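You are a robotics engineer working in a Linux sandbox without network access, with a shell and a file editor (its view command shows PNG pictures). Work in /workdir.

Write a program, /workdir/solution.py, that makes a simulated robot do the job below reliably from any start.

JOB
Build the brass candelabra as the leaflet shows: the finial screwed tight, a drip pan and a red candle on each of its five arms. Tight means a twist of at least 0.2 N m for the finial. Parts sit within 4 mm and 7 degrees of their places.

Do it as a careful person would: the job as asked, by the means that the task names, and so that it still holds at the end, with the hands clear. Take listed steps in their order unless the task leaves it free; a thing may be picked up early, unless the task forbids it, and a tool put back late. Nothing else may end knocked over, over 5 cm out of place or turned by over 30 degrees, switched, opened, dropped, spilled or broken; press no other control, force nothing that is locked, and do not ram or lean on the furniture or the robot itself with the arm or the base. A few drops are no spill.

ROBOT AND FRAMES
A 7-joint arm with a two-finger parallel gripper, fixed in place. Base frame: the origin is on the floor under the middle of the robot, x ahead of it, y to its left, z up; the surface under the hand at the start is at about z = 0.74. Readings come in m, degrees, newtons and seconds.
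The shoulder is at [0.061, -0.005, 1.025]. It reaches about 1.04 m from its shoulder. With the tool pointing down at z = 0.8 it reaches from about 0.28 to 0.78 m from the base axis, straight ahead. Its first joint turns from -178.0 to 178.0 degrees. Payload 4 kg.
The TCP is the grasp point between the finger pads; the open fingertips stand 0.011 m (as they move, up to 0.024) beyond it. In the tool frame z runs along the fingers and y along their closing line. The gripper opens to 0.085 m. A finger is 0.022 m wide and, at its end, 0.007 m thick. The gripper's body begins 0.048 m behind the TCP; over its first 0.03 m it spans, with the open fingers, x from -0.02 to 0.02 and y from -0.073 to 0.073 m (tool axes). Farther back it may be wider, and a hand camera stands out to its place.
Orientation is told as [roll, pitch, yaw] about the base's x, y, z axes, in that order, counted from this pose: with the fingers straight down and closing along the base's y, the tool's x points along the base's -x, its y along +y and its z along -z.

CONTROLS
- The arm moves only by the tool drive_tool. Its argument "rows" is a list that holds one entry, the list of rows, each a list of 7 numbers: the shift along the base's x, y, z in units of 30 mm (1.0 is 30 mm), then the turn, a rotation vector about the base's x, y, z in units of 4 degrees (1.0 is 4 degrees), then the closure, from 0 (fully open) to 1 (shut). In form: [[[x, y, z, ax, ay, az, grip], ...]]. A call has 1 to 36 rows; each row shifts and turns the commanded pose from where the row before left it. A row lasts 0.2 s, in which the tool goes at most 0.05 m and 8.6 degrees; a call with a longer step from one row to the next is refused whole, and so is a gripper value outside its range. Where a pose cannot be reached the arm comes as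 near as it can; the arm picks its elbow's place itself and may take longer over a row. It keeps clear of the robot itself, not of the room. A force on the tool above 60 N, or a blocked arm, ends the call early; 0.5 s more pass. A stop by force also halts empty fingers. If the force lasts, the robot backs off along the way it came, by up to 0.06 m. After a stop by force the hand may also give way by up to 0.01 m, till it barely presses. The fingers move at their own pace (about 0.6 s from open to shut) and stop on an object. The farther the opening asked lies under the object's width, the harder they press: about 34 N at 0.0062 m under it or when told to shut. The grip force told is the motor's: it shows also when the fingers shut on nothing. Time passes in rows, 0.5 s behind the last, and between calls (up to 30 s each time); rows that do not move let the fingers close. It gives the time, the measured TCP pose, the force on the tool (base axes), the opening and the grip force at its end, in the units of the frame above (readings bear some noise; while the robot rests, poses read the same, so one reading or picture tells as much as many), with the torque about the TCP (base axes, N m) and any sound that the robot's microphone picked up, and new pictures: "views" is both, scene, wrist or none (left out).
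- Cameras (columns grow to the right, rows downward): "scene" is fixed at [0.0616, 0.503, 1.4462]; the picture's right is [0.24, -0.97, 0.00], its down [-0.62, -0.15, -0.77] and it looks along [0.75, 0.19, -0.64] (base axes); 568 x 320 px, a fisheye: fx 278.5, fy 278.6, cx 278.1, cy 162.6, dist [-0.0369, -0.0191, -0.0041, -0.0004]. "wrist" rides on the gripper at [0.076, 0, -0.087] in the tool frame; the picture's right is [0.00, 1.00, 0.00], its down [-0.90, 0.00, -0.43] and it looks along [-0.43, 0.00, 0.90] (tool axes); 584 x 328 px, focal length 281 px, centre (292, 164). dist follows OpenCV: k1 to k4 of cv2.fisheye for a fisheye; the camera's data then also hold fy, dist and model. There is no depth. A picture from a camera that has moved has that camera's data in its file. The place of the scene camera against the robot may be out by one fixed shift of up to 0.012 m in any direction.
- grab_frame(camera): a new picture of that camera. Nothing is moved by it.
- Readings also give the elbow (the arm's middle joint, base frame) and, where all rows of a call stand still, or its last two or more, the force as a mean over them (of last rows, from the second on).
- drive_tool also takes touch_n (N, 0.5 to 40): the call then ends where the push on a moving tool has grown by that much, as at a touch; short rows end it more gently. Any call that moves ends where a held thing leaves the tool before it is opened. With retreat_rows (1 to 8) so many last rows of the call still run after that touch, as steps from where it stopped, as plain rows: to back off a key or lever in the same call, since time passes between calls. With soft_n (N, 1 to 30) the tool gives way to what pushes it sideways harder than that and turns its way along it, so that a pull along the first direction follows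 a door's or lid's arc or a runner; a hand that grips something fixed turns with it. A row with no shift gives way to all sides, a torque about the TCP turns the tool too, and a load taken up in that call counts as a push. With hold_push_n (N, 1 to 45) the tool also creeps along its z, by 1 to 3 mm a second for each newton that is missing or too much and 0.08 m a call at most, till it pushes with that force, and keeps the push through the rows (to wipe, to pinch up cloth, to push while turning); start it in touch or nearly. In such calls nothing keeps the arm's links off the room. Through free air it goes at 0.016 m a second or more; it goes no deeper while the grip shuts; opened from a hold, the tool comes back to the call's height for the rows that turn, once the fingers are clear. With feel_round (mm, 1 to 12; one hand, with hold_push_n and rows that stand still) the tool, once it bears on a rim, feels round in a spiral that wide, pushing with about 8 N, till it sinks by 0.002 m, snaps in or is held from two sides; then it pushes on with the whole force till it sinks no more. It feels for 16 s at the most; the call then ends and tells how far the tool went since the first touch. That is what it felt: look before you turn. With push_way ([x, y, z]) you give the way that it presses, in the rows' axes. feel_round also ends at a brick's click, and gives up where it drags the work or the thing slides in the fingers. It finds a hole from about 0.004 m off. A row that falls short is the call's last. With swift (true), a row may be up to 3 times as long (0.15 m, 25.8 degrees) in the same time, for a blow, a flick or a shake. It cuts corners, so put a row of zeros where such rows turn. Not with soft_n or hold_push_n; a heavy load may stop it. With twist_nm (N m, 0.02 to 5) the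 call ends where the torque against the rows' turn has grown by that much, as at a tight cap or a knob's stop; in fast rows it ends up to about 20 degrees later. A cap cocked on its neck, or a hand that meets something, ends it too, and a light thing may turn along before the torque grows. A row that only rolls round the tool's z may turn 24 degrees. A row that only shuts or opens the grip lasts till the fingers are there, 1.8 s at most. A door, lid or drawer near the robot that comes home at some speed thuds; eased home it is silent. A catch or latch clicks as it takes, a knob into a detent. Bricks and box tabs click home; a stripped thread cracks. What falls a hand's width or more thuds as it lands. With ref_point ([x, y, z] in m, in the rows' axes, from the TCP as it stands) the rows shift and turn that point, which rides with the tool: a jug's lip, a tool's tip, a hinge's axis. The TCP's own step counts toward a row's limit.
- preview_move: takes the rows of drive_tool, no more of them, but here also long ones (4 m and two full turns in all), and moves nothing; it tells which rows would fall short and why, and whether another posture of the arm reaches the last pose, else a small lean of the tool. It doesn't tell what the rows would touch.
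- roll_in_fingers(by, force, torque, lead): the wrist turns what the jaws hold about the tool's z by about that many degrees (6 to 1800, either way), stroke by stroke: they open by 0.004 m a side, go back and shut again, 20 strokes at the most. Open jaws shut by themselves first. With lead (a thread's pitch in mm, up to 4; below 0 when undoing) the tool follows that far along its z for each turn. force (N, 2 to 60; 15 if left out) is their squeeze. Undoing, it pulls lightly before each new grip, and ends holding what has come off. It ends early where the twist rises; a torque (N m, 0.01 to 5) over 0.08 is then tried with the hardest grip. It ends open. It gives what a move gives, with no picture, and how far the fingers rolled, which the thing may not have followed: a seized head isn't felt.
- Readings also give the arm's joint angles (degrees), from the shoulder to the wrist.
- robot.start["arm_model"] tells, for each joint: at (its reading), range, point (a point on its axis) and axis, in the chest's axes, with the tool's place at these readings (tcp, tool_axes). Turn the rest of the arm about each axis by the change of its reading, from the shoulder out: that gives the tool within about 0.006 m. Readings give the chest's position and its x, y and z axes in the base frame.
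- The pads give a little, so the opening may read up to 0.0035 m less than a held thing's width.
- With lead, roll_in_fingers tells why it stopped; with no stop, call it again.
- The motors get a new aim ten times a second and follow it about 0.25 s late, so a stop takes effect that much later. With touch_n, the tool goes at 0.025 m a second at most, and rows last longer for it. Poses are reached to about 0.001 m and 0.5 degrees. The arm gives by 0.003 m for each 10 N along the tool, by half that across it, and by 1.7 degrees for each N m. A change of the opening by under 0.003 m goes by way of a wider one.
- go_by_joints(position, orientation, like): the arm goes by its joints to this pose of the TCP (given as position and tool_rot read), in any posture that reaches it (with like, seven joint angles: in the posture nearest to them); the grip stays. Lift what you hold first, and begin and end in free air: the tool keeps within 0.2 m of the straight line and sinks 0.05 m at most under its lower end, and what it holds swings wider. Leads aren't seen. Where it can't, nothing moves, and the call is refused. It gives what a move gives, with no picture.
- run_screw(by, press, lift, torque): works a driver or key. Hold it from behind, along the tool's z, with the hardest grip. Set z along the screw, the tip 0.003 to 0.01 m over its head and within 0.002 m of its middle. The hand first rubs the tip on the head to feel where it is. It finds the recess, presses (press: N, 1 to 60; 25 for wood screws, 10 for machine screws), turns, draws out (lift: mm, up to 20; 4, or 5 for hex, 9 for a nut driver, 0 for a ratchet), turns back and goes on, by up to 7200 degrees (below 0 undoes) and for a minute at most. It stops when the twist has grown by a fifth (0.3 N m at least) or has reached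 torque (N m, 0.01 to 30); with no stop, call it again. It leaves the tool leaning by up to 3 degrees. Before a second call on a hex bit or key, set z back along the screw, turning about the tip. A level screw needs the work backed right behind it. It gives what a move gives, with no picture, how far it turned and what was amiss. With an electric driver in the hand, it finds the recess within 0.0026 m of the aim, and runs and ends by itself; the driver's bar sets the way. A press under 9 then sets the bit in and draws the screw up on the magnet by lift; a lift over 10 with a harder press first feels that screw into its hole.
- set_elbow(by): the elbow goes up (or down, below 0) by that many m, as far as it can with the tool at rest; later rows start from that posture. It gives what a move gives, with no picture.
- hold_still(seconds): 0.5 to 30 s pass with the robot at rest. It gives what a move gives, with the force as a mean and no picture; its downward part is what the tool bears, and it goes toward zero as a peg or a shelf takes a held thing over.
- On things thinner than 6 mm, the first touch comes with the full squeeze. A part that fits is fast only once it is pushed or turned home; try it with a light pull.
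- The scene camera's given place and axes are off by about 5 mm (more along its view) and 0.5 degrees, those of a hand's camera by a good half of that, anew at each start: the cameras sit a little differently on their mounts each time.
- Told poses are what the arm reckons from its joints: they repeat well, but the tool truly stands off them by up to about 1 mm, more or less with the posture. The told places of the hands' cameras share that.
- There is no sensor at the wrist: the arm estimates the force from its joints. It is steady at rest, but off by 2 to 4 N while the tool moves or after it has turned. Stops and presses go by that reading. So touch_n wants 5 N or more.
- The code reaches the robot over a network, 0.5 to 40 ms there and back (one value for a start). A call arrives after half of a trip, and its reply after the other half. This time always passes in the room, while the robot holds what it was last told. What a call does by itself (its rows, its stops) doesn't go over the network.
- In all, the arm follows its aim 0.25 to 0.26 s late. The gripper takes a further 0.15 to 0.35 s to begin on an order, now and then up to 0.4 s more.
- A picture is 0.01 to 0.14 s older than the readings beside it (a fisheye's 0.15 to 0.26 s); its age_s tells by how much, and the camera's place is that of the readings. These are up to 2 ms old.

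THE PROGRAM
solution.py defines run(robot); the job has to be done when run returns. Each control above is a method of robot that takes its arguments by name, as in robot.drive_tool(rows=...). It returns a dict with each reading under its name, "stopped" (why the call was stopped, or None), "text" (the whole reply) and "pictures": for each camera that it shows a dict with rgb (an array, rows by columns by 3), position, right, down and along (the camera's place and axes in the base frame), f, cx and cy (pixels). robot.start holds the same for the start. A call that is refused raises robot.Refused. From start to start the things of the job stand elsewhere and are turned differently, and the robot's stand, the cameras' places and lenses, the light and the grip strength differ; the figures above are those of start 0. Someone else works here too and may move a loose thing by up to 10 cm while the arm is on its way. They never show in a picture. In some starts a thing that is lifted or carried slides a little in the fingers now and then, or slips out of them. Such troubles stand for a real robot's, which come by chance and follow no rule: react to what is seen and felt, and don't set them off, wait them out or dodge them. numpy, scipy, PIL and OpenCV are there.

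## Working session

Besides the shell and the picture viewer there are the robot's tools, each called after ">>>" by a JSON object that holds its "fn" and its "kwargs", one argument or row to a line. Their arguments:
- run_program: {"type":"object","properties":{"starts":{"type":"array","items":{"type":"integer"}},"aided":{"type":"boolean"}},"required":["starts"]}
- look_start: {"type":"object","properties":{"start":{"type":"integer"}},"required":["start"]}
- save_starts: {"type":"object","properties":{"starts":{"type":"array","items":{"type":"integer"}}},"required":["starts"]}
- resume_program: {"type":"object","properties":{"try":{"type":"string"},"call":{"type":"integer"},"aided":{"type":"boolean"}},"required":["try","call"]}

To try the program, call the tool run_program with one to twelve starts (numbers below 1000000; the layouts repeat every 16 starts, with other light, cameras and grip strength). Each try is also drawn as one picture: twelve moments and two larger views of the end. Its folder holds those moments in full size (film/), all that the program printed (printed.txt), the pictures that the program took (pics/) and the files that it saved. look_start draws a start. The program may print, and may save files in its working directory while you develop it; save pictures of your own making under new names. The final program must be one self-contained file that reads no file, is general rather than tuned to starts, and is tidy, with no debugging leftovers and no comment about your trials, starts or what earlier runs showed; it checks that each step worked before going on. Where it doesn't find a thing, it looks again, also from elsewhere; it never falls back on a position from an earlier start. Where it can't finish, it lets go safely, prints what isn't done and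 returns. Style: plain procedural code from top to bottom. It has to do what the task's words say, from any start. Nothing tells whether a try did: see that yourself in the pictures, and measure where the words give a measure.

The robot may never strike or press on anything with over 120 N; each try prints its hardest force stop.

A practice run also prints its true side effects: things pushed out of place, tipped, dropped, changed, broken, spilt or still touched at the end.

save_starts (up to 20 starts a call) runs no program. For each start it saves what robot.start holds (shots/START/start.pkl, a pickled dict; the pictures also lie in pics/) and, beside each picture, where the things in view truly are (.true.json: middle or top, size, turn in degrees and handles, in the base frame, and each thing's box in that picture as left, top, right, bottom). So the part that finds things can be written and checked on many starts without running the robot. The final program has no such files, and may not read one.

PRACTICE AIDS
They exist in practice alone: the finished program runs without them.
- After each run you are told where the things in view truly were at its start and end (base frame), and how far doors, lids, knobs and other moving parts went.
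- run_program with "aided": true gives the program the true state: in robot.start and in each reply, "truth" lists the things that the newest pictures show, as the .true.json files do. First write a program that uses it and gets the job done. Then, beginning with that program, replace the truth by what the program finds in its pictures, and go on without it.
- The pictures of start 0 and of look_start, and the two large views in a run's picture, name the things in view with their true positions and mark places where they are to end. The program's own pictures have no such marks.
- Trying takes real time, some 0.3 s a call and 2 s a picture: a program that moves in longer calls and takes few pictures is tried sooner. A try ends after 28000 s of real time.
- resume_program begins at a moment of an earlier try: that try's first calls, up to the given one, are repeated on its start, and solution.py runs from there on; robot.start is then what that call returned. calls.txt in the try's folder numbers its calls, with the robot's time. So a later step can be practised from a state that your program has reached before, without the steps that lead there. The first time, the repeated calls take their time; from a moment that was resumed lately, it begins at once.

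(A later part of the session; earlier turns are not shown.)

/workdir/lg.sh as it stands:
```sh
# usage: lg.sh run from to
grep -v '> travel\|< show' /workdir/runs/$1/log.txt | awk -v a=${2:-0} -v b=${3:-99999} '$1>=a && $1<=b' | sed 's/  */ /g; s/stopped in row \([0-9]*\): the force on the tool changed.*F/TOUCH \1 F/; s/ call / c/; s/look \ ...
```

>>> {"fn": "run_program", "kwargs": {
  "starts": [0,1,4,5,14,15,2,3,6,7,9,11],
  "aided": true
}}

```text
start 0: the program ran to its end; ended at 296 s after 129 calls; force stops 0; side effects: cb stem is still touched; picture: runs/015_start0/film.png
truly, at the start (base frame, m): candelabra foot middle [0.303, 0.576, 0.837], turned -55.0 degrees; thick baluster middle [0.188, 0.428, 0.767], turned -45.0 degrees; five socket hub middle [0.134, 0.475, 0.751], turned -66.0 degrees; hub cover middle [0.232, 0.335, 0.745], turned -24.0 degrees; slim baluster middle [0.275, 0.446, 0.762], turned -39.0 degrees; candelabra arm middle [0.054, 0.802, 0.791], turned 46.0 degrees; drip pan middle [0.401, 0.487, 0.745], turned -68.0 degrees; dinner candle middle [0.489, 0.453, 0.803], turned -36.0 degrees; candelabra arm middle [0.088, 0.769, 0.791], turned 46.0 degrees; drip pan middle [0.455, 0.367, 0.745], turned -60.0 degrees; dinner candle middle [0.528, 0.426, 0.803], turned -36.0 degrees; candelabra arm middle [0.122, 0.737, 0.791], turned 46.0 degrees; drip pan middle [0.539, 0.275, 0.745], turned -63.0 degrees; dinner candle middle [0.566, 0.398, 0.803], turned -36.0 degrees; candelabra arm middle [0.155, 0.704, 0.791], turned 46.0 degrees; drip pan middle [0.31, 0.288, 0.745], turned -46.0 degrees
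truly, at the end (base frame, m): candelabra foot middle [0.303, 0.576, 0.837], turned -55.0 degrees; thick baluster middle [0.056, 0.556, 0.859], turned -76.0 degrees; five socket hub middle [0.134, 0.475, 0.751], turned -66.0 degrees; hub cover middle [0.232, 0.335, 0.745], turned -24.0 degrees; slim baluster middle [0.275, 0.446, 0.762], turned -39.0 degrees; candelabra arm middle [0.054, 0.802, 0.791], turned 46.0 degrees; candelabra arm middle [0.088, 0.769, 0.791], turned 46.0 degrees; dinner candle middle [0.528, 0.426, 0.803], turned -36.0 degrees; candelabra arm middle [0.122, 0.737, 0.791], turned 46.0 degrees; drip pan middle [0.539, 0.275, 0.745], turned -63.0 degrees; dinner candle middle [0.566, 0.398, 0.803], turned -36.0 degrees; candelabra arm middle [0.155, 0.704, 0.791], turned 46.0 degrees; dinner candle middle [0.604, 0.371, 0.803], turned -36.0 degrees; candelabra arm middle [0.189, 0.672, 0.791], turned 46.0 degrees; drip pan middle [0.472, 0.198, 0.745], turned -47.0 degrees; dinner candle middle [0.642, 0.344, 0.803], turned -36.0 degrees
Trying again: the thick slipped out of the fingers.
enexpr>
    if not all(mount_all(kind) for kind in ORDER) or check_work():
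               ~~~~~~~~~^^^^^^
  File "solution.py", line 1935, in mount_all
    place(part)
    ~~~~~^^^^^^
  File "solution.py", line 1919, in place
    put_down(part)
    ~~~~~~~~^^^^^^
  File "solution.py", line 2010, in g
    try: r = f(*a, **k)
             ~^^^^^^^^^
  File "solution.py", line 1396, in put_down
    later = [(UP * 0.015, hand(heading_of(axis), -30))] * (abs(axis[2]) < 0.7 and kind not in ("hub", "cover", "pan"))
            ~~~~~~~~~~~~~~~~~~~~~~~~~~~~~~~~~~~~~~~~~~~~^~~~~~~~~~~~~~~~~~~~~~~~~~~~~~~~~~~~~~~~~~~~~~~~~~~~~~~~~~~~~~
TypeError: can't multiply sequence by non-int of type 'numpy.bool'

mounted 1 tight False time 296.0

start 1: the program ran to its end; ended at 257 s after 128 calls; force stops 0; side effects: cb finial is still touched; picture: runs/015_start1/film.png
truly, at the start (base frame, m): candelabra foot middle [0.325, 0.555, 0.837], turned -36.0 degrees; thick baluster middle [0.205, 0.505, 0.767], turned -56.0 degrees; five socket hub middle [0.141, 0.447, 0.751], turned -17.0 degrees; hub cover middle [0.221, 0.359, 0.745], turned -77.0 degrees; slim baluster middle [0.283, 0.435, 0.762], turned -72.0 degrees; candelabra arm middle [0.063, 0.811, 0.791], turned 47.0 degrees; drip pan middle [0.351, 0.395, 0.745], turned -30.0 degrees; dinner candle middle [0.493, 0.451, 0.803], turned -42.0 degrees; candelabra arm middle [0.097, 0.779, 0.791], turned 47.0 degrees; drip pan middle [0.485, 0.34, 0.745], turned -34.0 degrees; dinner candle middle [0.528, 0.42, 0.803], turned -42.0 degrees; candelabra arm middle [0.132, 0.747, 0.791], turned 47.0 degrees; drip pan middle [0.561, 0.245, 0.745], turned -51.0 degrees; dinner candle middle [0.563, 0.389, 0.803], turned -42.0 degrees; candelabra arm middle [0.167, 0.716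, 0.791], turned 47.0 degrees; drip pan middle [0.316, 0.304, 0.745], turned -65.0 degrees
truly, at the end (base frame, m): candelabra foot middle [0.325, 0.555, 0.837], turned -36.0 degrees; thick baluster middle [0.326, 0.555, 0.803], turned -3.0 degrees; five socket hub middle [0.325, 0.555, 0.842], turned -98.0 degrees; hub cover middle [0.221, 0.359, 0.745], turned -77.0 degrees; slim baluster middle [0.283, 0.435, 0.762], turned -72.0 degrees; candelabra arm middle [0.063, 0.811, 0.791], turned 47.0 degrees; drip pan middle [0.351, 0.395, 0.745], turned -30.0 degrees; dinner candle middle [0.493, 0.451, 0.803], turned -42.0 degrees; candelabra arm middle [0.097, 0.779, 0.791], turned 47.0 degrees; drip pan middle [0.485, 0.34, 0.745], turned -34.0 degrees; dinner candle middle [0.528, 0.42, 0.803], turned -42.0 degrees; candelabra arm middle [0.132, 0.747, 0.791], turned 47.0 degrees; drip pan middle [0.561, 0.245, 0.745], turned -51.0 degrees; dinner candle middle [0.563, 0.389, 0.803], turned -42.0 degrees; candelabra arm middle [0.167, 0.716, 0.791], turned 47.0 degrees; drip pan middle [0.316, 0.304, 0.745], turned -65.0 degrees
Trying again: the hub slipped out of the fingers.
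rk():
               ~~~~~~~~~^^^^^^
  File "solution.py", line 1933, in mount_all
    fetch(kind)
    ~~~~~^^^^^^
  File "solution.py", line 1906, in fetch
    return fetch_arm()
  File "solution.py", line 1820, in fetch_arm
    put_down(part)
    ~~~~~~~~^^^^^^
  File "solution.py", line 2010, in g
    try: r = f(*a, **k)
             ~^^^^^^^^^
  File "solution.py", line 1396, in put_down
    later = [(UP * 0.015, hand(heading_of(axis), -30))] * (abs(axis[2]) < 0.7 and kind not in ("hub", "cover", "pan"))
            ~~~~~~~~~~~~~~~~~~~~~~~~~~~~~~~~~~~~~~~~~~~~^~~~~~~~~~~~~~~~~~~~~~~~~~~~~~~~~~~~~~~~~~~~~~~~~~~~~~~~~~~~~~
TypeError: can't multiply sequence by non-int of type 'numpy.bool'

mounted 3 tight False time 256.9

start 4: the program ran to its end; ended at 130 s after 66 calls; force stops 0; side effects: cb finial is still touched; picture: runs/015_start4/film.png
truly, at the start (base frame, m): candelabra foot middle [0.321, 0.572, 0.837], turned -57.0 degrees; thick baluster middle [0.207, 0.508, 0.767], turned -47.0 degrees; five socket hub middle [0.152, 0.459, 0.751], turned -53.0 degrees; hub cover middle [0.225, 0.347, 0.745], turned -12.0 degrees; slim baluster middle [0.296, 0.372, 0.762], turned -40.0 degrees; candelabra arm middle [0.076, 0.812, 0.791], turned 50.0 degrees; drip pan middle [0.371, 0.412, 0.745], turned -47.0 degrees; dinner candle middle [0.497, 0.447, 0.803], turned -48.0 degrees; candelabra arm middle [0.112, 0.782, 0.791], turned 50.0 degrees; drip pan middle [0.481, 0.324, 0.745], turned -23.0 degrees; dinner candle middle [0.528, 0.411, 0.803], turned -48.0 degrees; candelabra arm middle [0.148, 0.751, 0.791], turned 50.0 degrees; drip pan middle [0.555, 0.219, 0.745], turned -38.0 degrees; dinner candle middle [0.559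, 0.376, 0.803], turned -48.0 degrees; candelabra arm middle [0.183, 0.721, 0.791], turned 50.0 degrees; drip pan middle [0.352, 0.256, 0.745], turned -66.0 degrees
truly, at the end (base frame, m): candelabra foot middle [0.321, 0.572, 0.837], turned -57.0 degrees; five socket hub middle [0.321, 0.572, 0.842], turned -168.0 degrees; hub cover middle [0.225, 0.347, 0.745], turned -12.0 degrees; slim baluster middle [0.296, 0.372, 0.762], turned -40.0 degrees; candelabra arm middle [0.076, 0.812, 0.791], turned 50.0 degrees; drip pan middle [0.371, 0.412, 0.745], turned -47.0 degrees; dinner candle middle [0.497, 0.447, 0.803], turned -48.0 degrees; candelabra arm middle [0.112, 0.782, 0.791], turned 50.0 degrees; drip pan middle [0.481, 0.324, 0.745], turned -23.0 degrees; dinner candle middle [0.528, 0.411, 0.803], turned -48.0 degrees; candelabra arm middle [0.148, 0.751, 0.791], turned 50.0 degrees; drip pan middle [0.555, 0.219, 0.745], turned -38.0 degrees; dinner candle middle [0.559, 0.376, 0.803], turned -48.0 degrees; candelabra arm middle [0.183, 0.721, 0.791], turned 50.0 degrees; dinner candle middle [0.591, 0.341, 0.803], turned -48.0 degrees; candelabra arm middle [0.219, 0.69, 0.791], turned 50.0 degrees
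rk():
               ~~~~~~~~~^^^^^^
  File "solution.py", line 1933, in mount_all
    fetch(kind)
    ~~~~~^^^^^^
  File "solution.py", line 1906, in fetch
    return fetch_arm()
  File "solution.py", line 1820, in fetch_arm
    put_down(part)
    ~~~~~~~~^^^^^^
  File "solution.py", line 2010, in g
    try: r = f(*a, **k)
             ~^^^^^^^^^
  File "solution.py", line 1396, in put_down
    later = [(UP * 0.015, hand(heading_of(axis), -30))] * (abs(axis[2]) < 0.7 and kind not in ("hub", "cover", "pan"))
            ~~~~~~~~~~~~~~~~~~~~~~~~~~~~~~~~~~~~~~~~~~~~^~~~~~~~~~~~~~~~~~~~~~~~~~~~~~~~~~~~~~~~~~~~~~~~~~~~~~~~~~~~~~
TypeError: can't multiply sequence by non-int of type 'numpy.bool'

mounted 3 tight False time 129.8

start 5: the program ran to its end; ended at 128 s after 68 calls; force stops 0; side effects: cb pan is still touched; picture: runs/015_start5/film.png
truly, at the start (base frame, m): candelabra foot middle [0.323, 0.571, 0.837], turned -44.0 degrees; thick baluster middle [0.178, 0.535, 0.767], turned -52.0 degrees; five socket hub middle [0.122, 0.452, 0.751], turned -41.0 degrees; hub cover middle [0.219, 0.42, 0.745], turned -81.0 degrees; slim baluster middle [0.303, 0.443, 0.762], turned -63.0 degrees; candelabra arm middle [0.059, 0.815, 0.791], turned 45.0 degrees; drip pan middle [0.391, 0.457, 0.745], turned -66.0 degrees; dinner candle middle [0.521, 0.482, 0.803], turned -45.0 degrees; candelabra arm middle [0.092, 0.782, 0.791], turned 45.0 degrees; drip pan middle [0.441, 0.385, 0.745], turned -62.0 degrees; dinner candle middle [0.554, 0.449, 0.803], turned -45.0 degrees; candelabra arm middle [0.125, 0.748, 0.791], turned 45.0 degrees; drip pan middle [0.539, 0.193, 0.745], turned -12.0 degrees; dinner candle middle [0.587, 0.416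, 0.803], turned -45.0 degrees; candelabra arm middle [0.158, 0.715, 0.791], turned 45.0 degrees; drip pan middle [0.331, 0.28, 0.745], turned -83.0 degrees
truly, at the end (base frame, m): candelabra foot middle [0.323, 0.571, 0.837], turned -44.0 degrees; thick baluster middle [0.322, 0.572, 0.803], turned -137.0 degrees; five socket hub middle [0.323, 0.572, 0.842], turned -168.0 degrees; hub cover middle [0.219, 0.42, 0.745], turned -81.0 degrees; slim baluster middle [0.303, 0.443, 0.762], turned -63.0 degrees; candelabra arm middle [0.059, 0.815, 0.791], turned 45.0 degrees; drip pan middle [0.391, 0.457, 0.781], turned -66.0 degrees; candelabra arm middle [0.092, 0.782, 0.791], turned 45.0 degrees; drip pan middle [0.441, 0.385, 0.745], turned -62.0 degrees; candelabra arm middle [0.125, 0.748, 0.791], turned 45.0 degrees; drip pan middle [0.539, 0.193, 0.745], turned -12.0 degrees; candelabra arm middle [0.158, 0.715, 0.791], turned 45.0 degrees; drip pan middle [0.331, 0.28, 0.745], turned -83.0 degrees; candelabra arm middle [0.191, 0.682, 0.791], turned 45.0 degrees; drip pan middle [0.413, 0.203, 0.745], turned -63.0 degrees; dinner candle middle [0.654, 0.35, 0.803], turned -45.0 degrees
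rk():
               ~~~~~~~~~^^^^^^
  File "solution.py", line 1933, in mount_all
    fetch(kind)
    ~~~~~^^^^^^
  File "solution.py", line 1906, in fetch
    return fetch_arm()
  File "solution.py", line 1820, in fetch_arm
    put_down(part)
    ~~~~~~~~^^^^^^
  File "solution.py", line 2010, in g
    try: r = f(*a, **k)
             ~^^^^^^^^^
  File "solution.py", line 1396, in put_down
    later = [(UP * 0.015, hand(heading_of(axis), -30))] * (abs(axis[2]) < 0.7 and kind not in ("hub", "cover", "pan"))
            ~~~~~~~~~~~~~~~~~~~~~~~~~~~~~~~~~~~~~~~~~~~~^~~~~~~~~~~~~~~~~~~~~~~~~~~~~~~~~~~~~~~~~~~~~~~~~~~~~~~~~~~~~~
TypeError: can't multiply sequence by non-int of type 'numpy.bool'

mounted 3 tight False time 128.2

start 14: the program ran to its end; ended at 139 s after 72 calls; force stops 0; side effects: cb neck is still touched; picture: runs/015_start14/film.png
truly, at the start (base frame, m): candelabra foot middle [0.297, 0.563, 0.837], turned -46.0 degrees; thick baluster middle [0.155, 0.545, 0.767], turned -44.0 degrees; five socket hub middle [0.148, 0.448, 0.751], turned -41.0 degrees; hub cover middle [0.211, 0.373, 0.745], turned -15.0 degrees; slim baluster middle [0.338, 0.454, 0.762], turned -21.0 degrees; candelabra arm middle [-0.018, 0.739, 0.791], turned 43.0 degrees; drip pan middle [0.373, 0.397, 0.745], turned -51.0 degrees; dinner candle middle [0.5, 0.416, 0.803], turned -37.0 degrees; candelabra arm middle [0.014, 0.705, 0.791], turned 43.0 degrees; drip pan middle [0.479, 0.329, 0.745], turned -47.0 degrees; dinner candle middle [0.538, 0.388, 0.803], turned -37.0 degrees; candelabra arm middle [0.046, 0.671, 0.791], turned 43.0 degrees; drip pan middle [0.533, 0.267, 0.745], turned -34.0 degrees; dinner candle middle [0.575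, 0.36, 0.803], turned -37.0 degrees; candelabra arm middle [0.078, 0.637, 0.791], turned 43.0 degrees; drip pan middle [0.31, 0.328, 0.745], turned -46.0 degrees
truly, at the end (base frame, m): candelabra foot middle [0.297, 0.563, 0.837], turned -46.0 degrees; thick baluster middle [0.297, 0.562, 0.803], turned -129.0 degrees; five socket hub middle [0.298, 0.562, 0.842], turned -167.0 degrees; hub cover middle [0.211, 0.373, 0.745], turned -15.0 degrees; slim baluster middle [0.339, 0.455, 0.798], turned -22.0 degrees; candelabra arm middle [-0.018, 0.739, 0.791], turned 43.0 degrees; drip pan middle [0.373, 0.397, 0.745], turned -51.0 degrees; dinner candle middle [0.5, 0.416, 0.803], turned -37.0 degrees; candelabra arm middle [0.014, 0.705, 0.791], turned 43.0 degrees; dinner candle middle [0.538, 0.388, 0.803], turned -37.0 degrees; candelabra arm middle [0.046, 0.671, 0.791], turned 43.0 degrees; dinner candle middle [0.575, 0.36, 0.803], turned -37.0 degrees; candelabra arm middle [0.078, 0.637, 0.791], turned 43.0 degrees; drip pan middle [0.31, 0.328, 0.745], turned -46.0 degrees; dinner candle middle [0.613, 0.331, 0.803], turned -37.0 degrees; candelabra arm middle [0.111, 0.602, 0.791], turned 43.0 degrees
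rk():
               ~~~~~~~~~^^^^^^
  File "solution.py", line 1933, in mount_all
    fetch(kind)
    ~~~~~^^^^^^
  File "solution.py", line 1906, in fetch
    return fetch_arm()
  File "solution.py", line 1820, in fetch_arm
    put_down(part)
    ~~~~~~~~^^^^^^
  File "solution.py", line 2010, in g
    try: r = f(*a, **k)
             ~^^^^^^^^^
  File "solution.py", line 1396, in put_down
    later = [(UP * 0.015, hand(heading_of(axis), -30))] * (abs(axis[2]) < 0.7 and kind not in ("hub", "cover", "pan"))
            ~~~~~~~~~~~~~~~~~~~~~~~~~~~~~~~~~~~~~~~~~~~~^~~~~~~~~~~~~~~~~~~~~~~~~~~~~~~~~~~~~~~~~~~~~~~~~~~~~~~~~~~~~~
TypeError: can't multiply sequence by non-int of type 'numpy.bool'

mounted 3 tight False time 139.5

start 15: the program ran to its end; ended at 196 s after 90 calls; force stops 0; side effects: cb stem is still touched; picture: runs/015_start15/film.png
truly, at the start (base frame, m): candelabra foot middle [0.32, 0.576, 0.837], turned -15.0 degrees; thick baluster middle [0.123, 0.522, 0.767], turned -47.0 degrees; five socket hub middle [0.201, 0.477, 0.751], turned -66.0 degrees; hub cover middle [0.277, 0.321, 0.745], turned -56.0 degrees; slim baluster middle [0.241, 0.406, 0.762], turned -23.0 degrees; candelabra arm middle [0.1, 0.828, 0.791], turned 42.0 degrees; drip pan middle [0.392, 0.406, 0.745], turned -48.0 degrees; dinner candle middle [0.502, 0.476, 0.803], turned -58.0 degrees; candelabra arm middle [0.132, 0.793, 0.791], turned 42.0 degrees; drip pan middle [0.461, 0.338, 0.745], turned -54.0 degrees; dinner candle middle [0.528, 0.437, 0.803], turned -58.0 degrees; candelabra arm middle [0.163, 0.758, 0.791], turned 42.0 degrees; drip pan middle [0.544, 0.202, 0.745], turned -37.0 degrees; dinner candle middle [0.553,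 0.397, 0.803], turned -58.0 degrees; candelabra arm middle [0.194, 0.722, 0.791], turned 42.0 degrees; drip pan middle [0.374, 0.293, 0.745], turned -48.0 degrees
truly, at the end (base frame, m): candelabra foot middle [0.321, 0.576, 0.837], turned -16.0 degrees; thick baluster middle [0.218, 0.561, 0.858], turned -158.0 degrees; five socket hub middle [0.201, 0.477, 0.751], turned -66.0 degrees; hub cover middle [0.277, 0.321, 0.745], turned -56.0 degrees; slim baluster middle [0.241, 0.406, 0.762], turned -23.0 degrees; candelabra arm middle [0.1, 0.828, 0.791], turned 42.0 degrees; drip pan middle [0.392, 0.406, 0.745], turned -48.0 degrees; dinner candle middle [0.502, 0.476, 0.803], turned -58.0 degrees; candelabra arm middle [0.132, 0.793, 0.791], turned 42.0 degrees; drip pan middle [0.461, 0.338, 0.745], turned -54.0 degrees; dinner candle middle [0.528, 0.437, 0.803], turned -58.0 degrees; candelabra arm middle [0.163, 0.758, 0.791], turned 42.0 degrees; drip pan middle [0.544, 0.202, 0.745], turned -37.0 degrees; dinner candle middle [0.553, 0.397, 0.803], turned -58.0 degrees; candelabra arm middle [0.194, 0.722, 0.791], turned 42.0 degrees; drip pan middle [0.374, 0.293, 0.745], turned -48.0 degrees
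Trying again: the thick slipped out of the fingers.
enexpr>
    if not all(mount_all(kind) for kind in ORDER) or check_work():
               ~~~~~~~~~^^^^^^
  File "solution.py", line 1935, in mount_all
    place(part)
    ~~~~~^^^^^^
  File "solution.py", line 1919, in place
    put_down(part)
    ~~~~~~~~^^^^^^
  File "solution.py", line 2010, in g
    try: r = f(*a, **k)
             ~^^^^^^^^^
  File "solution.py", line 1396, in put_down
    later = [(UP * 0.015, hand(heading_of(axis), -30))] * (abs(axis[2]) < 0.7 and kind not in ("hub", "cover", "pan"))
            ~~~~~~~~~~~~~~~~~~~~~~~~~~~~~~~~~~~~~~~~~~~~^~~~~~~~~~~~~~~~~~~~~~~~~~~~~~~~~~~~~~~~~~~~~~~~~~~~~~~~~~~~~~
TypeError: can't multiply sequence by non-int of type 'numpy.bool'

mounted 1 tight False time 196.4

start 2: the program ran to its end; ended at 143 s after 76 calls; force stops 0; side effects: cb finial is still touched; picture: runs/015_start2/film.png
truly, at the start (base frame, m): candelabra foot middle [0.343, 0.552, 0.837], turned -40.0 degrees; thick baluster middle [0.189, 0.527, 0.767], turned -12.0 degrees; five socket hub middle [0.112, 0.46, 0.751], turned -45.0 degrees; hub cover middle [0.252, 0.369, 0.745], turned -30.0 degrees; slim baluster middle [0.247, 0.461, 0.762], turned -75.0 degrees; candelabra arm middle [0.048, 0.808, 0.791], turned 45.0 degrees; drip pan middle [0.419, 0.383, 0.745], turned -37.0 degrees; dinner candle middle [0.487, 0.461, 0.803], turned -45.0 degrees; candelabra arm middle [0.081, 0.775, 0.791], turned 45.0 degrees; drip pan middle [0.497, 0.343, 0.745], turned -53.0 degrees; dinner candle middle [0.52, 0.428, 0.803], turned -45.0 degrees; candelabra arm middle [0.114, 0.742, 0.791], turned 45.0 degrees; drip pan middle [0.563, 0.266, 0.745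], turned -21.0 degrees; dinner candle middle [0.554, 0.395, 0.803], turned -45.0 degrees; candelabra arm middle [0.148, 0.708, 0.791], turned 45.0 degrees; drip pan middle [0.341, 0.234, 0.745], turned -73.0 degrees
truly, at the end (base frame, m): candelabra foot middle [0.343, 0.552, 0.837], turned -40.0 degrees; thick baluster middle [0.343, 0.553, 0.803], turned -94.0 degrees; five socket hub middle [0.343, 0.553, 0.842], turned -171.0 degrees; hub cover middle [0.252, 0.369, 0.745], turned -30.0 degrees; slim baluster middle [0.247, 0.461, 0.762], turned -75.0 degrees; candelabra arm middle [0.048, 0.808, 0.791], turned 45.0 degrees; drip pan middle [0.419, 0.383, 0.745], turned -37.0 degrees; dinner candle middle [0.487, 0.461, 0.803], turned -45.0 degrees; candelabra arm middle [0.081, 0.775, 0.791], turned 45.0 degrees; drip pan middle [0.497, 0.343, 0.745], turned -53.0 degrees; dinner candle middle [0.52, 0.428, 0.803], turned -45.0 degrees; candelabra arm middle [0.114, 0.742, 0.791], turned 45.0 degrees; drip pan middle [0.563, 0.266, 0.745], turned -21.0 degrees; dinner candle middle [0.554, 0.395, 0.803], turned -45.0 degrees; candelabra arm middle [0.148, 0.708, 0.791], turned 45.0 degrees; drip pan middle [0.341, 0.234, 0.745], turned -73.0 degrees
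rk():
               ~~~~~~~~~^^^^^^
  File "solution.py", line 1933, in mount_all
    fetch(kind)
    ~~~~~^^^^^^
  File "solution.py", line 1906, in fetch
    return fetch_arm()
  File "solution.py", line 1820, in fetch_arm
    put_down(part)
    ~~~~~~~~^^^^^^
  File "solution.py", line 2010, in g
    try: r = f(*a, **k)
             ~^^^^^^^^^
  File "solution.py", line 1396, in put_down
    later = [(UP * 0.015, hand(heading_of(axis), -30))] * (abs(axis[2]) < 0.7 and kind not in ("hub", "cover", "pan"))
            ~~~~~~~~~~~~~~~~~~~~~~~~~~~~~~~~~~~~~~~~~~~~^~~~~~~~~~~~~~~~~~~~~~~~~~~~~~~~~~~~~~~~~~~~~~~~~~~~~~~~~~~~~~
TypeError: can't multiply sequence by non-int of type 'numpy.bool'

mounted 3 tight False time 143.0

start 3: the program ran to its end; ended at 126 s after 64 calls; force stops 0; side effects: cb finial is still touched; picture: runs/015_start3/film.png
truly, at the start (base frame, m): candelabra foot middle [0.327, 0.544, 0.837], turned -53.0 degrees; thick baluster middle [0.193, 0.575, 0.767], turned -47.0 degrees; five socket hub middle [0.127, 0.451, 0.751], turned -84.0 degrees; hub cover middle [0.227, 0.392, 0.745], turned -63.0 degrees; slim baluster middle [0.35, 0.365, 0.762], turned -27.0 degrees; candelabra arm middle [0.043, 0.793, 0.791], turned 44.0 degrees; drip pan middle [0.429, 0.376, 0.745], turned -48.0 degrees; dinner candle middle [0.487, 0.46, 0.803], turned -41.0 degrees; candelabra arm middle [0.076, 0.759, 0.791], turned 44.0 degrees; drip pan middle [0.49, 0.31, 0.745], turned -45.0 degrees; dinner candle middle [0.522, 0.429, 0.803], turned -41.0 degrees; candelabra arm middle [0.109, 0.726, 0.791], turned 44.0 degrees; drip pan middle [0.564, 0.24, 0.745], turned -32.0 degrees; dinner candle middle [0.558, 0.399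, 0.803], turned -41.0 degrees; candelabra arm middle [0.142, 0.692, 0.791], turned 44.0 degrees; drip pan middle [0.36, 0.279, 0.745], turned -60.0 degrees
truly, at the end (base frame, m): candelabra foot middle [0.327, 0.544, 0.837], turned -53.0 degrees; five socket hub middle [0.327, 0.544, 0.842], turned -170.0 degrees; hub cover middle [0.227, 0.392, 0.745], turned -63.0 degrees; slim baluster middle [0.35, 0.365, 0.762], turned -27.0 degrees; candelabra arm middle [0.043, 0.793, 0.791], turned 44.0 degrees; drip pan middle [0.429, 0.376, 0.745], turned -48.0 degrees; dinner candle middle [0.487, 0.46, 0.803], turned -41.0 degrees; candelabra arm middle [0.076, 0.759, 0.791], turned 44.0 degrees; dinner candle middle [0.522, 0.429, 0.803], turned -41.0 degrees; candelabra arm middle [0.109, 0.726, 0.791], turned 44.0 degrees; drip pan middle [0.564, 0.24, 0.745], turned -32.0 degrees; dinner candle middle [0.558, 0.399, 0.803], turned -41.0 degrees; candelabra arm middle [0.142, 0.692, 0.791], turned 44.0 degrees; drip pan middle [0.36, 0.279, 0.745], turned -60.0 degrees; dinner candle middle [0.593, 0.368, 0.803], turned -41.0 degrees; candelabra arm middle [0.175, 0.659, 0.791], turned 44.0 degrees
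rk():
               ~~~~~~~~~^^^^^^
  File "solution.py", line 1933, in mount_all
    fetch(kind)
    ~~~~~^^^^^^
  File "solution.py", line 1906, in fetch
    return fetch_arm()
  File "solution.py", line 1820, in fetch_arm
    put_down(part)
    ~~~~~~~~^^^^^^
  File "solution.py", line 2010, in g
    try: r = f(*a, **k)
             ~^^^^^^^^^
  File "solution.py", line 1396, in put_down
    later = [(UP * 0.015, hand(heading_of(axis), -30))] * (abs(axis[2]) < 0.7 and kind not in ("hub", "cover", "pan"))
            ~~~~~~~~~~~~~~~~~~~~~~~~~~~~~~~~~~~~~~~~~~~~^~~~~~~~~~~~~~~~~~~~~~~~~~~~~~~~~~~~~~~~~~~~~~~~~~~~~~~~~~~~~~
TypeError: can't multiply sequence by non-int of type 'numpy.bool'

mounted 3 tight False time 126.0

start 6: the program ran to its end; ended at 145 s after 77 calls; force stops 0; side effects: cb finial is still touched; picture: runs/015_start6/film.png
truly, at the start (base frame, m): candelabra foot middle [0.317, 0.559, 0.837], turned -39.0 degrees; thick baluster middle [0.164, 0.435, 0.767], turned -18.0 degrees; five socket hub middle [0.101, 0.51, 0.751], turned -40.0 degrees; hub cover middle [0.288, 0.327, 0.745], turned -40.0 degrees; slim baluster middle [0.279, 0.412, 0.762], turned -47.0 degrees; candelabra arm middle [0.093, 0.795, 0.791], turned 52.0 degrees; drip pan middle [0.428, 0.414, 0.745], turned -32.0 degrees; dinner candle middle [0.452, 0.508, 0.803], turned -44.0 degrees; candelabra arm middle [0.13, 0.766, 0.791], turned 52.0 degrees; drip pan middle [0.49, 0.31, 0.745], turned -32.0 degrees; dinner candle middle [0.486, 0.475, 0.803], turned -44.0 degrees; candelabra arm middle [0.167, 0.737, 0.791], turned 52.0 degrees; drip pan middle [0.559, 0.242, 0.745], turned -48.0 degrees; dinner candle middle [0.52, 0.442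, 0.803], turned -44.0 degrees; candelabra arm middle [0.204, 0.708, 0.791], turned 52.0 degrees; drip pan middle [0.333, 0.234, 0.745], turned -18.0 degrees
truly, at the end (base frame, m): candelabra foot middle [0.289, 0.516, 0.837], turned -40.0 degrees; thick baluster middle [0.289, 0.516, 0.803], turned -105.0 degrees; five socket hub middle [0.289, 0.517, 0.842], turned -96.0 degrees; hub cover middle [0.288, 0.327, 0.745], turned -40.0 degrees; slim baluster middle [0.279, 0.412, 0.762], turned -47.0 degrees; candelabra arm middle [0.093, 0.795, 0.791], turned 52.0 degrees; drip pan middle [0.428, 0.414, 0.745], turned -32.0 degrees; dinner candle middle [0.452, 0.508, 0.803], turned -44.0 degrees; candelabra arm middle [0.13, 0.766, 0.791], turned 52.0 degrees; drip pan middle [0.49, 0.31, 0.745], turned -32.0 degrees; dinner candle middle [0.486, 0.475, 0.803], turned -44.0 degrees; candelabra arm middle [0.167, 0.737, 0.791], turned 52.0 degrees; drip pan middle [0.559, 0.242, 0.745], turned -48.0 degrees; dinner candle middle [0.52, 0.442, 0.803], turned -44.0 degrees; candelabra arm middle [0.204, 0.708, 0.791], turned 52.0 degrees; dinner candle middle [0.553, 0.41, 0.803], turned -44.0 degrees
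rk():
               ~~~~~~~~~^^^^^^
  File "solution.py", line 1933, in mount_all
    fetch(kind)
    ~~~~~^^^^^^
  File "solution.py", line 1906, in fetch
    return fetch_arm()
  File "solution.py", line 1820, in fetch_arm
    put_down(part)
    ~~~~~~~~^^^^^^
  File "solution.py", line 2010, in g
    try: r = f(*a, **k)
             ~^^^^^^^^^
  File "solution.py", line 1396, in put_down
    later = [(UP * 0.015, hand(heading_of(axis), -30))] * (abs(axis[2]) < 0.7 and kind not in ("hub", "cover", "pan"))
            ~~~~~~~~~~~~~~~~~~~~~~~~~~~~~~~~~~~~~~~~~~~~^~~~~~~~~~~~~~~~~~~~~~~~~~~~~~~~~~~~~~~~~~~~~~~~~~~~~~~~~~~~~~
TypeError: can't multiply sequence by non-int of type 'numpy.bool'

mounted 3 tight False time 145.3

start 7: the program ran to its end; ended at 179 s after 94 calls; force stops 0; side effects: cb finial is still touched; picture: runs/015_start7/film.png
truly, at the start (base frame, m): candelabra foot middle [0.304, 0.53, 0.837], turned -45.0 degrees; thick baluster middle [0.169, 0.568, 0.767], turned -43.0 degrees; five socket hub middle [0.121, 0.491, 0.751], turned -39.0 degrees; hub cover middle [0.18, 0.394, 0.745], turned -48.0 degrees; slim baluster middle [0.296, 0.345, 0.762], turned -55.0 degrees; candelabra arm middle [0.109, 0.815, 0.791], turned 48.0 degrees; drip pan middle [0.379, 0.42, 0.745], turned -70.0 degrees; dinner candle middle [0.508, 0.49, 0.803], turned -44.0 degrees; candelabra arm middle [0.144, 0.783, 0.791], turned 48.0 degrees; drip pan middle [0.476, 0.336, 0.745], turned -22.0 degrees; dinner candle middle [0.542, 0.457, 0.803], turned -44.0 degrees; candelabra arm middle [0.178, 0.752, 0.791], turned 48.0 degrees; drip pan middle [0.573, 0.252, 0.745], turned -9.0 degrees; dinner candle middle [0.576, 0.424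, 0.803], turned -44.0 degrees; candelabra arm middle [0.213, 0.72, 0.791], turned 48.0 degrees; drip pan middle [0.321, 0.269, 0.745], turned -15.0 degrees
truly, at the end (base frame, m): candelabra foot middle [0.304, 0.53, 0.837], turned -45.0 degrees; thick baluster middle [0.304, 0.53, 0.803], turned -123.0 degrees; five socket hub middle [0.304, 0.53, 0.842], turned -94.0 degrees; hub cover middle [0.18, 0.394, 0.745], turned -48.0 degrees; slim baluster middle [0.296, 0.345, 0.762], turned -55.0 degrees; candelabra arm middle [0.109, 0.815, 0.791], turned 48.0 degrees; drip pan middle [0.379, 0.42, 0.745], turned -70.0 degrees; dinner candle middle [0.508, 0.49, 0.803], turned -44.0 degrees; candelabra arm middle [0.144, 0.783, 0.791], turned 48.0 degrees; drip pan middle [0.476, 0.336, 0.745], turned -22.0 degrees; dinner candle middle [0.542, 0.457, 0.803], turned -44.0 degrees; candelabra arm middle [0.178, 0.752, 0.791], turned 48.0 degrees; drip pan middle [0.573, 0.252, 0.745], turned -9.0 degrees; dinner candle middle [0.576, 0.424, 0.803], turned -44.0 degrees; candelabra arm middle [0.213, 0.72, 0.791], turned 48.0 degrees; drip pan middle [0.321, 0.269, 0.745], turned -15.0 degrees
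Trying again: things are no longer as they were round the thick.
rk():
               ~~~~~~~~~^^^^^^
  File "solution.py", line 1933, in mount_all
    fetch(kind)
    ~~~~~^^^^^^
  File "solution.py", line 1906, in fetch
    return fetch_arm()
  File "solution.py", line 1820, in fetch_arm
    put_down(part)
    ~~~~~~~~^^^^^^
  File "solution.py", line 2010, in g
    try: r = f(*a, **k)
             ~^^^^^^^^^
  File "solution.py", line 1396, in put_down
    later = [(UP * 0.015, hand(heading_of(axis), -30))] * (abs(axis[2]) < 0.7 and kind not in ("hub", "cover", "pan"))
            ~~~~~~~~~~~~~~~~~~~~~~~~~~~~~~~~~~~~~~~~~~~~^~~~~~~~~~~~~~~~~~~~~~~~~~~~~~~~~~~~~~~~~~~~~~~~~~~~~~~~~~~~~~
TypeError: can't multiply sequence by non-int of type 'numpy.bool'

mounted 3 tight False time 179.2

start 9: the program ran to its end; ended at 182 s after 95 calls; force stops 0; side effects: cb cover is still touched; picture: runs/015_start9/film.png
truly, at the start (base frame, m): candelabra foot middle [0.286, 0.506, 0.837], turned -45.0 degrees; thick baluster middle [0.115, 0.521, 0.767], turned -18.0 degrees; five socket hub middle [0.155, 0.429, 0.751], turned -36.0 degrees; hub cover middle [0.218, 0.38, 0.745], turned -51.0 degrees; slim baluster middle [0.293, 0.345, 0.762], turned -62.0 degrees; candelabra arm middle [0.109, 0.791, 0.791], turned 43.0 degrees; drip pan middle [0.39, 0.414, 0.745], turned -46.0 degrees; dinner candle middle [0.462, 0.512, 0.803], turned -41.0 degrees; candelabra arm middle [0.141, 0.757, 0.791], turned 43.0 degrees; drip pan middle [0.492, 0.32, 0.745], turned -31.0 degrees; dinner candle middle [0.498, 0.481, 0.803], turned -41.0 degrees; candelabra arm middle [0.173, 0.722, 0.791], turned 43.0 degrees; drip pan middle [0.591, 0.251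, 0.745], turned -50.0 degrees; dinner candle middle [0.533, 0.45, 0.803], turned -41.0 degrees; candelabra arm middle [0.205, 0.688, 0.791], turned 43.0 degrees; drip pan middle [0.358, 0.266, 0.745], turned -34.0 degrees
truly, at the end (base frame, m): candelabra foot middle [0.31, 0.489, 0.837], turned -46.0 degrees; thick baluster middle [0.31, 0.488, 0.803], turned -108.0 degrees; five socket hub middle [0.311, 0.489, 0.842], turned -171.0 degrees; hub cover middle [0.219, 0.381, 0.781], turned -51.0 degrees; slim baluster middle [0.293, 0.345, 0.762], turned -62.0 degrees; candelabra arm middle [0.109, 0.791, 0.791], turned 43.0 degrees; drip pan middle [0.39, 0.414, 0.745], turned -46.0 degrees; dinner candle middle [0.462, 0.512, 0.803], turned -41.0 degrees; candelabra arm middle [0.141, 0.757, 0.791], turned 43.0 degrees; drip pan middle [0.492, 0.32, 0.745], turned -31.0 degrees; dinner candle middle [0.498, 0.481, 0.803], turned -41.0 degrees; candelabra arm middle [0.173, 0.722, 0.791], turned 43.0 degrees; drip pan middle [0.591, 0.251, 0.745], turned -50.0 degrees; dinner candle middle [0.533, 0.45, 0.803], turned -41.0 degrees; candelabra arm middle [0.205, 0.688, 0.791], turned 43.0 degrees; drip pan middle [0.358, 0.266, 0.745], turned -34.0 degrees
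rk():
               ~~~~~~~~~^^^^^^
  File "solution.py", line 1933, in mount_all
    fetch(kind)
    ~~~~~^^^^^^
  File "solution.py", line 1906, in fetch
    return fetch_arm()
  File "solution.py", line 1820, in fetch_arm
    put_down(part)
    ~~~~~~~~^^^^^^
  File "solution.py", line 2010, in g
    try: r = f(*a, **k)
             ~^^^^^^^^^
  File "solution.py", line 1396, in put_down
    later = [(UP * 0.015, hand(heading_of(axis), -30))] * (abs(axis[2]) < 0.7 and kind not in ("hub", "cover", "pan"))
            ~~~~~~~~~~~~~~~~~~~~~~~~~~~~~~~~~~~~~~~~~~~~^~~~~~~~~~~~~~~~~~~~~~~~~~~~~~~~~~~~~~~~~~~~~~~~~~~~~~~~~~~~~~
TypeError: can't multiply sequence by non-int of type 'numpy.bool'

mounted 3 tight False time 181.5

start 11: the program ran to its end; ended at 960 s after 474 calls; force stops 0; side effects: cb candle is still touched; picture: runs/015_start11/film.png
truly, at the start (base frame, m): candelabra foot middle [0.342, 0.562, 0.837], turned -46.0 degrees; thick baluster middle [0.212, 0.594, 0.767], turned -56.0 degrees; five socket hub middle [0.187, 0.469, 0.751], turned -51.0 degrees; hub cover middle [0.244, 0.371, 0.745], turned -33.0 degrees; slim baluster middle [0.259, 0.447, 0.762], turned -35.0 degrees; candelabra arm middle [-0.001, 0.746, 0.791], turned 48.0 degrees; drip pan middle [0.366, 0.378, 0.745], turned -36.0 degrees; dinner candle middle [0.455, 0.504, 0.803], turned -39.0 degrees; candelabra arm middle [0.034, 0.714, 0.791], turned 48.0 degrees; drip pan middle [0.482, 0.327, 0.745], turned -55.0 degrees; dinner candle middle [0.491, 0.474, 0.803], turned -39.0 degrees; candelabra arm middle [0.068, 0.682, 0.791], turned 48.0 degrees; drip pan middle [0.636, 0.309, 0.745], turned -45.0 degrees; dinner candle middle [0.528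, 0.445, 0.803], turned -39.0 degrees; candelabra arm middle [0.103, 0.651, 0.791], turned 48.0 degrees; drip pan middle [0.296, 0.304, 0.745], turned -48.0 degrees
truly, at the end (base frame, m): candelabra foot middle [0.31, 0.583, 0.837], turned -42.0 degrees; thick baluster middle [0.31, 0.583, 0.803], turned -128.0 degrees; five socket hub middle [0.309, 0.584, 0.842], turned -90.0 degrees; hub cover middle [0.31, 0.584, 0.87], turned -111.0 degrees; slim baluster middle [0.31, 0.583, 0.898], turned 15.0 degrees; candelabra arm middle [0.235, 0.56, 0.847], turned -162.0 degrees; drip pan middle [0.382, 0.683, 0.864], turned -93.0 degrees; dinner candle middle [0.454, 0.504, 0.903], turned -39.0 degrees; candelabra arm middle [0.383, 0.559, 0.847], turned -18.0 degrees; drip pan middle [0.426, 0.544, 0.864], turned -76.0 degrees; dinner candle middle [0.237, 0.684, 0.92], turned -81.0 degrees; candelabra arm middle [0.355, 0.646, 0.847], turned 54.0 degrees; drip pan middle [0.308, 0.46, 0.864], turned -32.0 degrees; dinner candle middle [0.382, 0.683, 0.92], turned 62.0 degrees; candelabra arm middle [0.309, 0.506, 0.847], turned -90.0 degrees; drip pan middle [0.237, 0.683, 0.864], turned -121.0 degrees
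enexpr>
    if not all(mount_all(kind) for kind in ORDER) or check_work():
               ~~~~~~~~~^^^^^^
  File "solution.py", line 1935, in mount_all
    place(part)
    ~~~~~^^^^^^
  File "solution.py", line 1919, in place
    put_down(part)
    ~~~~~~~~^^^^^^
  File "solution.py", line 2010, in g
    try: r = f(*a, **k)
             ~^^^^^^^^^
  File "solution.py", line 1396, in put_down
    later = [(UP * 0.015, hand(heading_of(axis), -30))] * (abs(axis[2]) < 0.7 and kind not in ("hub", "cover", "pan"))
            ~~~~~~~~~~~~~~~~~~~~~~~~~~~~~~~~~~~~~~~~~~~~^~~~~~~~~~~~~~~~~~~~~~~~~~~~~~~~~~~~~~~~~~~~~~~~~~~~~~~~~~~~~~
TypeError: can't multiply sequence by non-int of type 'numpy.bool'

mounted 20 tight True time 960.5
```

```bash
cd /workdir; grep -n '\] \* (\|\] \* \[' src/p*.py | cut -c1-170; sh lg.sh 015_start0 70 300 150 | grep -v 'feel_to\|settle'; tail -1 runs/015_start*/log.txt | grep end
```

```text
src/p1_shapes.py:149:            before, after = [n[0] * (away * np.cos(a) - r) + n[1] * (eye[2] - z) > 0 for n in normal[[i - 1, i]]]
src/p1_shapes.py:154:        cosine = (r - normal[i, 1] * (eye[2] - z) / normal[i, 0]) / away if normal[i, 0] > 0.05 else 2
src/p2_vision.py:81:    normal = unit((ahead - pixels)[:, ::-1] * [1, -1])
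src/p2_vision.py:110:    beside = (normal[:, ::-1] * [1, -1])[:, None]
src/p3_find.py:97:    return dict(view, clear=view["clear"] * (1 - known))
src/p3_find.py:152:        for R in [part["R"]] + [part["R"] @ spin(0, 180)] * (kind != "arm"):
src/p4_move.py:36:    swivel, twist = heading_of(M[:, 2]), heading_of(M[2] * [-1, 1, 1])
src/p6_grip.py:150:    length = match(part, view, 1.5)["count"] * (0.5 if kind == "arm" else 1)
src/p6_grip.py:194:            options += [(score, cells[k], turn, flipped)] * (room > 0)
src/p6_grip.py:235:    later = [(UP * 0.015, hand(heading_of(axis), -30))] * (abs(axis[2]) < 0.7 and kind not in ("hub", "cover", "pan"))
src/p7_job.py:479:              if len(parts(kind, "mounted")) < COUNT[kind]] + ["tightening the finial"] * (not W["tight"])
 70.9 < close_on w 0.0388 miss [-0.4 -0.7 0.8] F [0.3, 0.6, 2.7]
 72.0 > stack thick
 73.5 STAGED DROP [209.7 438.1 893. ]
 77.8 !! travel the thick slipped out of the fingers w 0.0
 77.8 > survey
 85.1 pic009 c40 q [ 66 0 16 118 17 23 -24]
 88.1 pic010 c43 q [ 63 2 18 108 3 45 -7]
 93.5 pic011 c46 q [ 96 24 17 94 21 62 -94]
 97.8 pic012 c49 q [62 40 -5 57 4 83 -6]
 101.4 pic013 c52 q [ 65 6 -9 104 6 46 -13]
 104.6 pic014 c55 q [ 82 18 -13 97 24 31 -30]
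 108.7 pic015 c58 q [ 3 37 -68 96 14 56 56]
 108.7 < find_rod [303.2 576.1 739.8] 0.85 err [ 0.2 0.1 -0.2] tilt 0.0/0 yaw -0.0/-55.0
 123.6 pic016 c61 q [ 14 13 -26 106 25 36 -35]
 127.2 pic017 c64 q [ 44 19 -24 107 52 25 -61]
 130.4 pic018 c67 q [ 52 24 -34 103 51 24 -51]
 133.4 pic019 c70 q [ 44 23 -60 96 30 50 -23]
 133.4 > inspect [thick] [236.4 503.3 764.6]
 133.4 > look_round [236.4 503.3 764.6] 4
 155.0 pic020 c73 q [ 106 52 -11 101 70 76 -154]
 161.4 pic021 c77 q [ 45 52 -54 74 42 74 -29]
 164.8 pic022 c80 q [ 35 34 -51 113 60 32 -54]
 167.8 > regain [301.4 427.5 872.9] h131/l60
 187.8 pic023 c86 q [ 26 52 -4 101 -63 66 150]
 187.8 < find_tumbled thick merit 0.89 err [-0.1 -0.1 0.2] tilt 96.5/96 yaw -53.0/-22.0
 187.8 < inspect True thick fallen [221.8 484.8 761.3] err [-0.1 -0.1 0.2] tilt 96.5/96 yaw -53.0/-22.0
 187.8 < survey fix [-0.8 0.6 -5.7] [-0.3 -0.6 3.5] table 0.7398 missing [] fallen [thick]
 187.8 < plan_odd_grip [[229.5 501.3 772.4],h56/l15,[ 0. 0. 18.],[ 0. 0. 1000.],False]
 187.8 > pick_oddly thick [229.5 501.3 772.4] h56/l15 [ 0. 0. 18.] [ 0. 0. 1000.] False
 210.6 pic024 c89 q [109 55 62 79 -34 73 7]
 215.1 < close_on w 0.0413 miss [ 0.1 -0.4 -0.3] F [0.3, -0.4, 1.5]
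 219.7 > put_down thick
 219.7 < free_place [[ 50. 550. 739.8],h180/l180,False]
 223.7 > regain [ 38.9 550. 891.4] h0/l10
 228.4 pic025 c98 q [131 65 72 83 -54 71 -58]
 228.4 < study_hold 0.82 err [-0.1 -0.1 0.5] tilt 85.3/85 yaw -50.0/-96.0 hold [-17.3 -0.1 11.4] w 0.0413
 233.8 > inspect [thick] [ 50.7 549.9 761.6]
 233.8 > look_round [ 50.7 549.9 761.6] 4
 237.7 > regain [-34.9 498.6 991. ] h31/l60
 241.7 pic026 c107 q [173 88 86 100 -36 47 -66]
 248.1 pic027 c110 q [111 48 40 72 -31 71 21]
 252.8 pic028 c113 q [ 95 26 5 112 -7 19 7]
 255.6 > regain [137.9 501.4 872.9] h151/l60
 265.2 pic029 c119 q [ 49 53 -1 99 -65 68 150]
 265.2 < find_tumbled thick merit 0.89 err [-0. 0.4 0.3] tilt 95.5/96 yaw -170.6/-76.0
 265.2 < inspect True thick fallen [ 28.6 555. 760.9] err [-0. 0.4 0.3] tilt 95.5/96 yaw -170.6/-76.0
 265.2 < plan_odd_grip [[ 55.5 555.4 769.3],h1/l41,[ 0. 0. 18.],[ 0. 0. 1000.],False]
 265.2 > pick_oddly thick [ 55.5 555.4 769.3] h1/l41 [ 0. 0. 18.] [ 0. 0. 1000.] False
 286.8 pic030 c122 q [ 78 53 16 72 -50 83 -46]
 291.5 < close_on w 0.0388 miss [ 0.1 -0. -0.4] F [0.2, 1.1, 1.3]
 296.0 > put_down thick
 296.0 Traceback (most recent clast):
 296.0 end; real 423 cpu 76tail: option used in invalid context -- 1
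```

```bash
cd /workdir; sh lg.sh 015_start1 95 235 150 | grep -v 'feel_to\|settle\| pic'; echo; sh lg.sh 015_start15 60 235 150 | grep -v 'feel_to\|settle\| pic'; echo;  sh lg.sh 015_start11 900 1000 150 | grep -v 'feel_to\|settle\| pic'; grep -h "roll\b.* z \|sits False\|GONE" runs/015_start*/log.txt | cut -c1-150
```

```text
 98.3 !! travel the hub slipped out of the fingers w 0.0
 98.3 > survey
 127.8 > regain [286. 406.4 989.6] h125/l25
 135.6 < find_rod [325.3 554.6 740. ] 0.86 err [ 0.3 -0.4 -0. ] tilt 0.0/0 yaw 0.0/-36.0
 161.4 > inspect [hub] [161.3 450.3 764.4]
 161.4 > look_round [161.3 450.3 764.4] 4
 192.8 > regain [168.9 424.1 894.5] h107/l24
 207.0 < find_tumbled hub merit 0.84 err [ 0.7 -0.5 0. ] tilt 0.4/0 yaw -178.2/-34.0
 207.0 < inspect True hub loose [158.7 449.4 740. ] err [ 0.7 -0.6 -0. ] tilt 0.0/0 yaw -34.0/-34.0
 207.0 < survey fix [-2.4 -2. -4.2] [-0.8 -1.4 0.3] table 0.7400 missing [] fallen []
 218.1 < confirm 0.71 err [ 0.6 -0.5 -0. ] tilt 0.0/0 yaw -34.0/-34.0
 223.3 < close_on w 0.0615 miss [-0.5 -0.3 0.1] F [0.4, -1.0, -1.0]
 224.4 > stack hub
 229.5 < study_hold 0.95 err [0.5 0.5 1. ] tilt 0.3/0 yaw -97.3/-97.0 hold [-6.2 0.1 24. ] w 0.0615
 229.5 < find_rod [325.3 554.5 740. ] 0.94 err [ 0.3 -0.5 -0. ] tilt 0.0/0 yaw 0.0/-36.0

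 63.0 !! travel the thick slipped out of the fingers w 0.0
 63.0 > survey
 90.4 > regain [288.2 406.7 988.8] h125/l25
 97.9 < find_rod [320.6 575.9 740. ] 0.79 err [-0.4 -0.1 -0. ] tilt 0.0/0 yaw -0.0/-16.0
 122.6 > inspect [thick] [220.7 556.2 764.5]
 122.6 > look_round [220.7 556.2 764.5] 4
 156.9 > regain [290.4 485.8 873. ] h134/l60
 168.4 < find_tumbled thick merit 0.83 err [-0.5 0.3 0.4] tilt 94.4/96 yaw -130.7/-158.0
 168.4 < inspect True thick fallen [233.4 538. 760.5] err [-0.5 0.3 0.4] tilt 94.4/96 yaw -130.7/-158.0
 168.4 < survey fix [ 1. -0.6 -1. ] [ 0.4 -0.6 0.7] table 0.7400 missing [] fallen [thick]
 168.4 < plan_odd_grip [[218. 553.6 771.6],h127/l22,[ 0. 0. 18.],[ 0. 0. 1000.],False]
 191.9 < close_on w 0.0412 miss [ 0.1 -0.3 -0. ] F [0.1, -0.3, 1.0]
 196.4 > put_down thick
 196.4 Traceback (most recent clast):
 196.4 end; real 289 cpu 54

 904.2 < study_hold 0.85 err [ -13.5 -169.1 45.8] tilt 0.7/0 yaw 66.8/62.0 hold [-15.4 -0.4 86.2] w 0.017
 904.2 < find_cup 0.63 cup [425.3 544.8 885.4] err [-1.4 0.3 1. ] tilt 0.3/0 yaw -18.3/-18.0
 908.0 < enter True miss [-0.2 -0.4 -6.3] F [0.6, -1.2, 0.7]
 912.2 < sits True candle [np.float64(0.49)] err [-29.9 40.8 117.4] tilt 0.3/0 yaw -18.3/-39.0
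 916.3 < confirm 0.97 err [ 144.8 -118.8 0.1] tilt 0.0/0 yaw 0.0/-39.0
 920.5 < close_on w 0.017 miss [ 0.4 -0. -0.1] F [1.4, 0.9, -0.6]
 921.6 > onto_cup candle
 926.6 < study_hold 0.76 err [ -87.8 -185. 46.4] tilt 0.4/0 yaw 40.9/-81.0 hold [-7.2 -0.4 87.1] w 0.017
 926.6 < find_cup 0.72 cup [191.5 546.2 885.4] err [0.2 0.3 0.8] tilt 0.5/0 yaw -162.2/-162.0
 935.0 < enter True miss [-0.2 -0.7 -6.7] F [-1.2, 0.7, 2.4]
 939.1 < sits True candle [np.float64(0.54)] err [ -45.2 -137.8 0.4] tilt 0.5/0 yaw -162.2/-81.0
 939.1 < plan_odd_grip [[460.6 494.3 834.5],h123/l48,[ 0. 0. 76.],[ 0. 0. 1000.],False]
 955.9 < close_on w 0.017 miss [ 0.1 -0.1 -0.1] F [-3.0, 0.4, 1.7]
 960.5 > put_down candle
 960.5 Traceback (most recent clast):
 960.5 end; real 1958 cpu 69
 680.0   < roll the twist at the wrist rose to the torque asked for z 948.7
  62.2    GONE [('thick', array([0.2, 0.6, 0.7]))]
```

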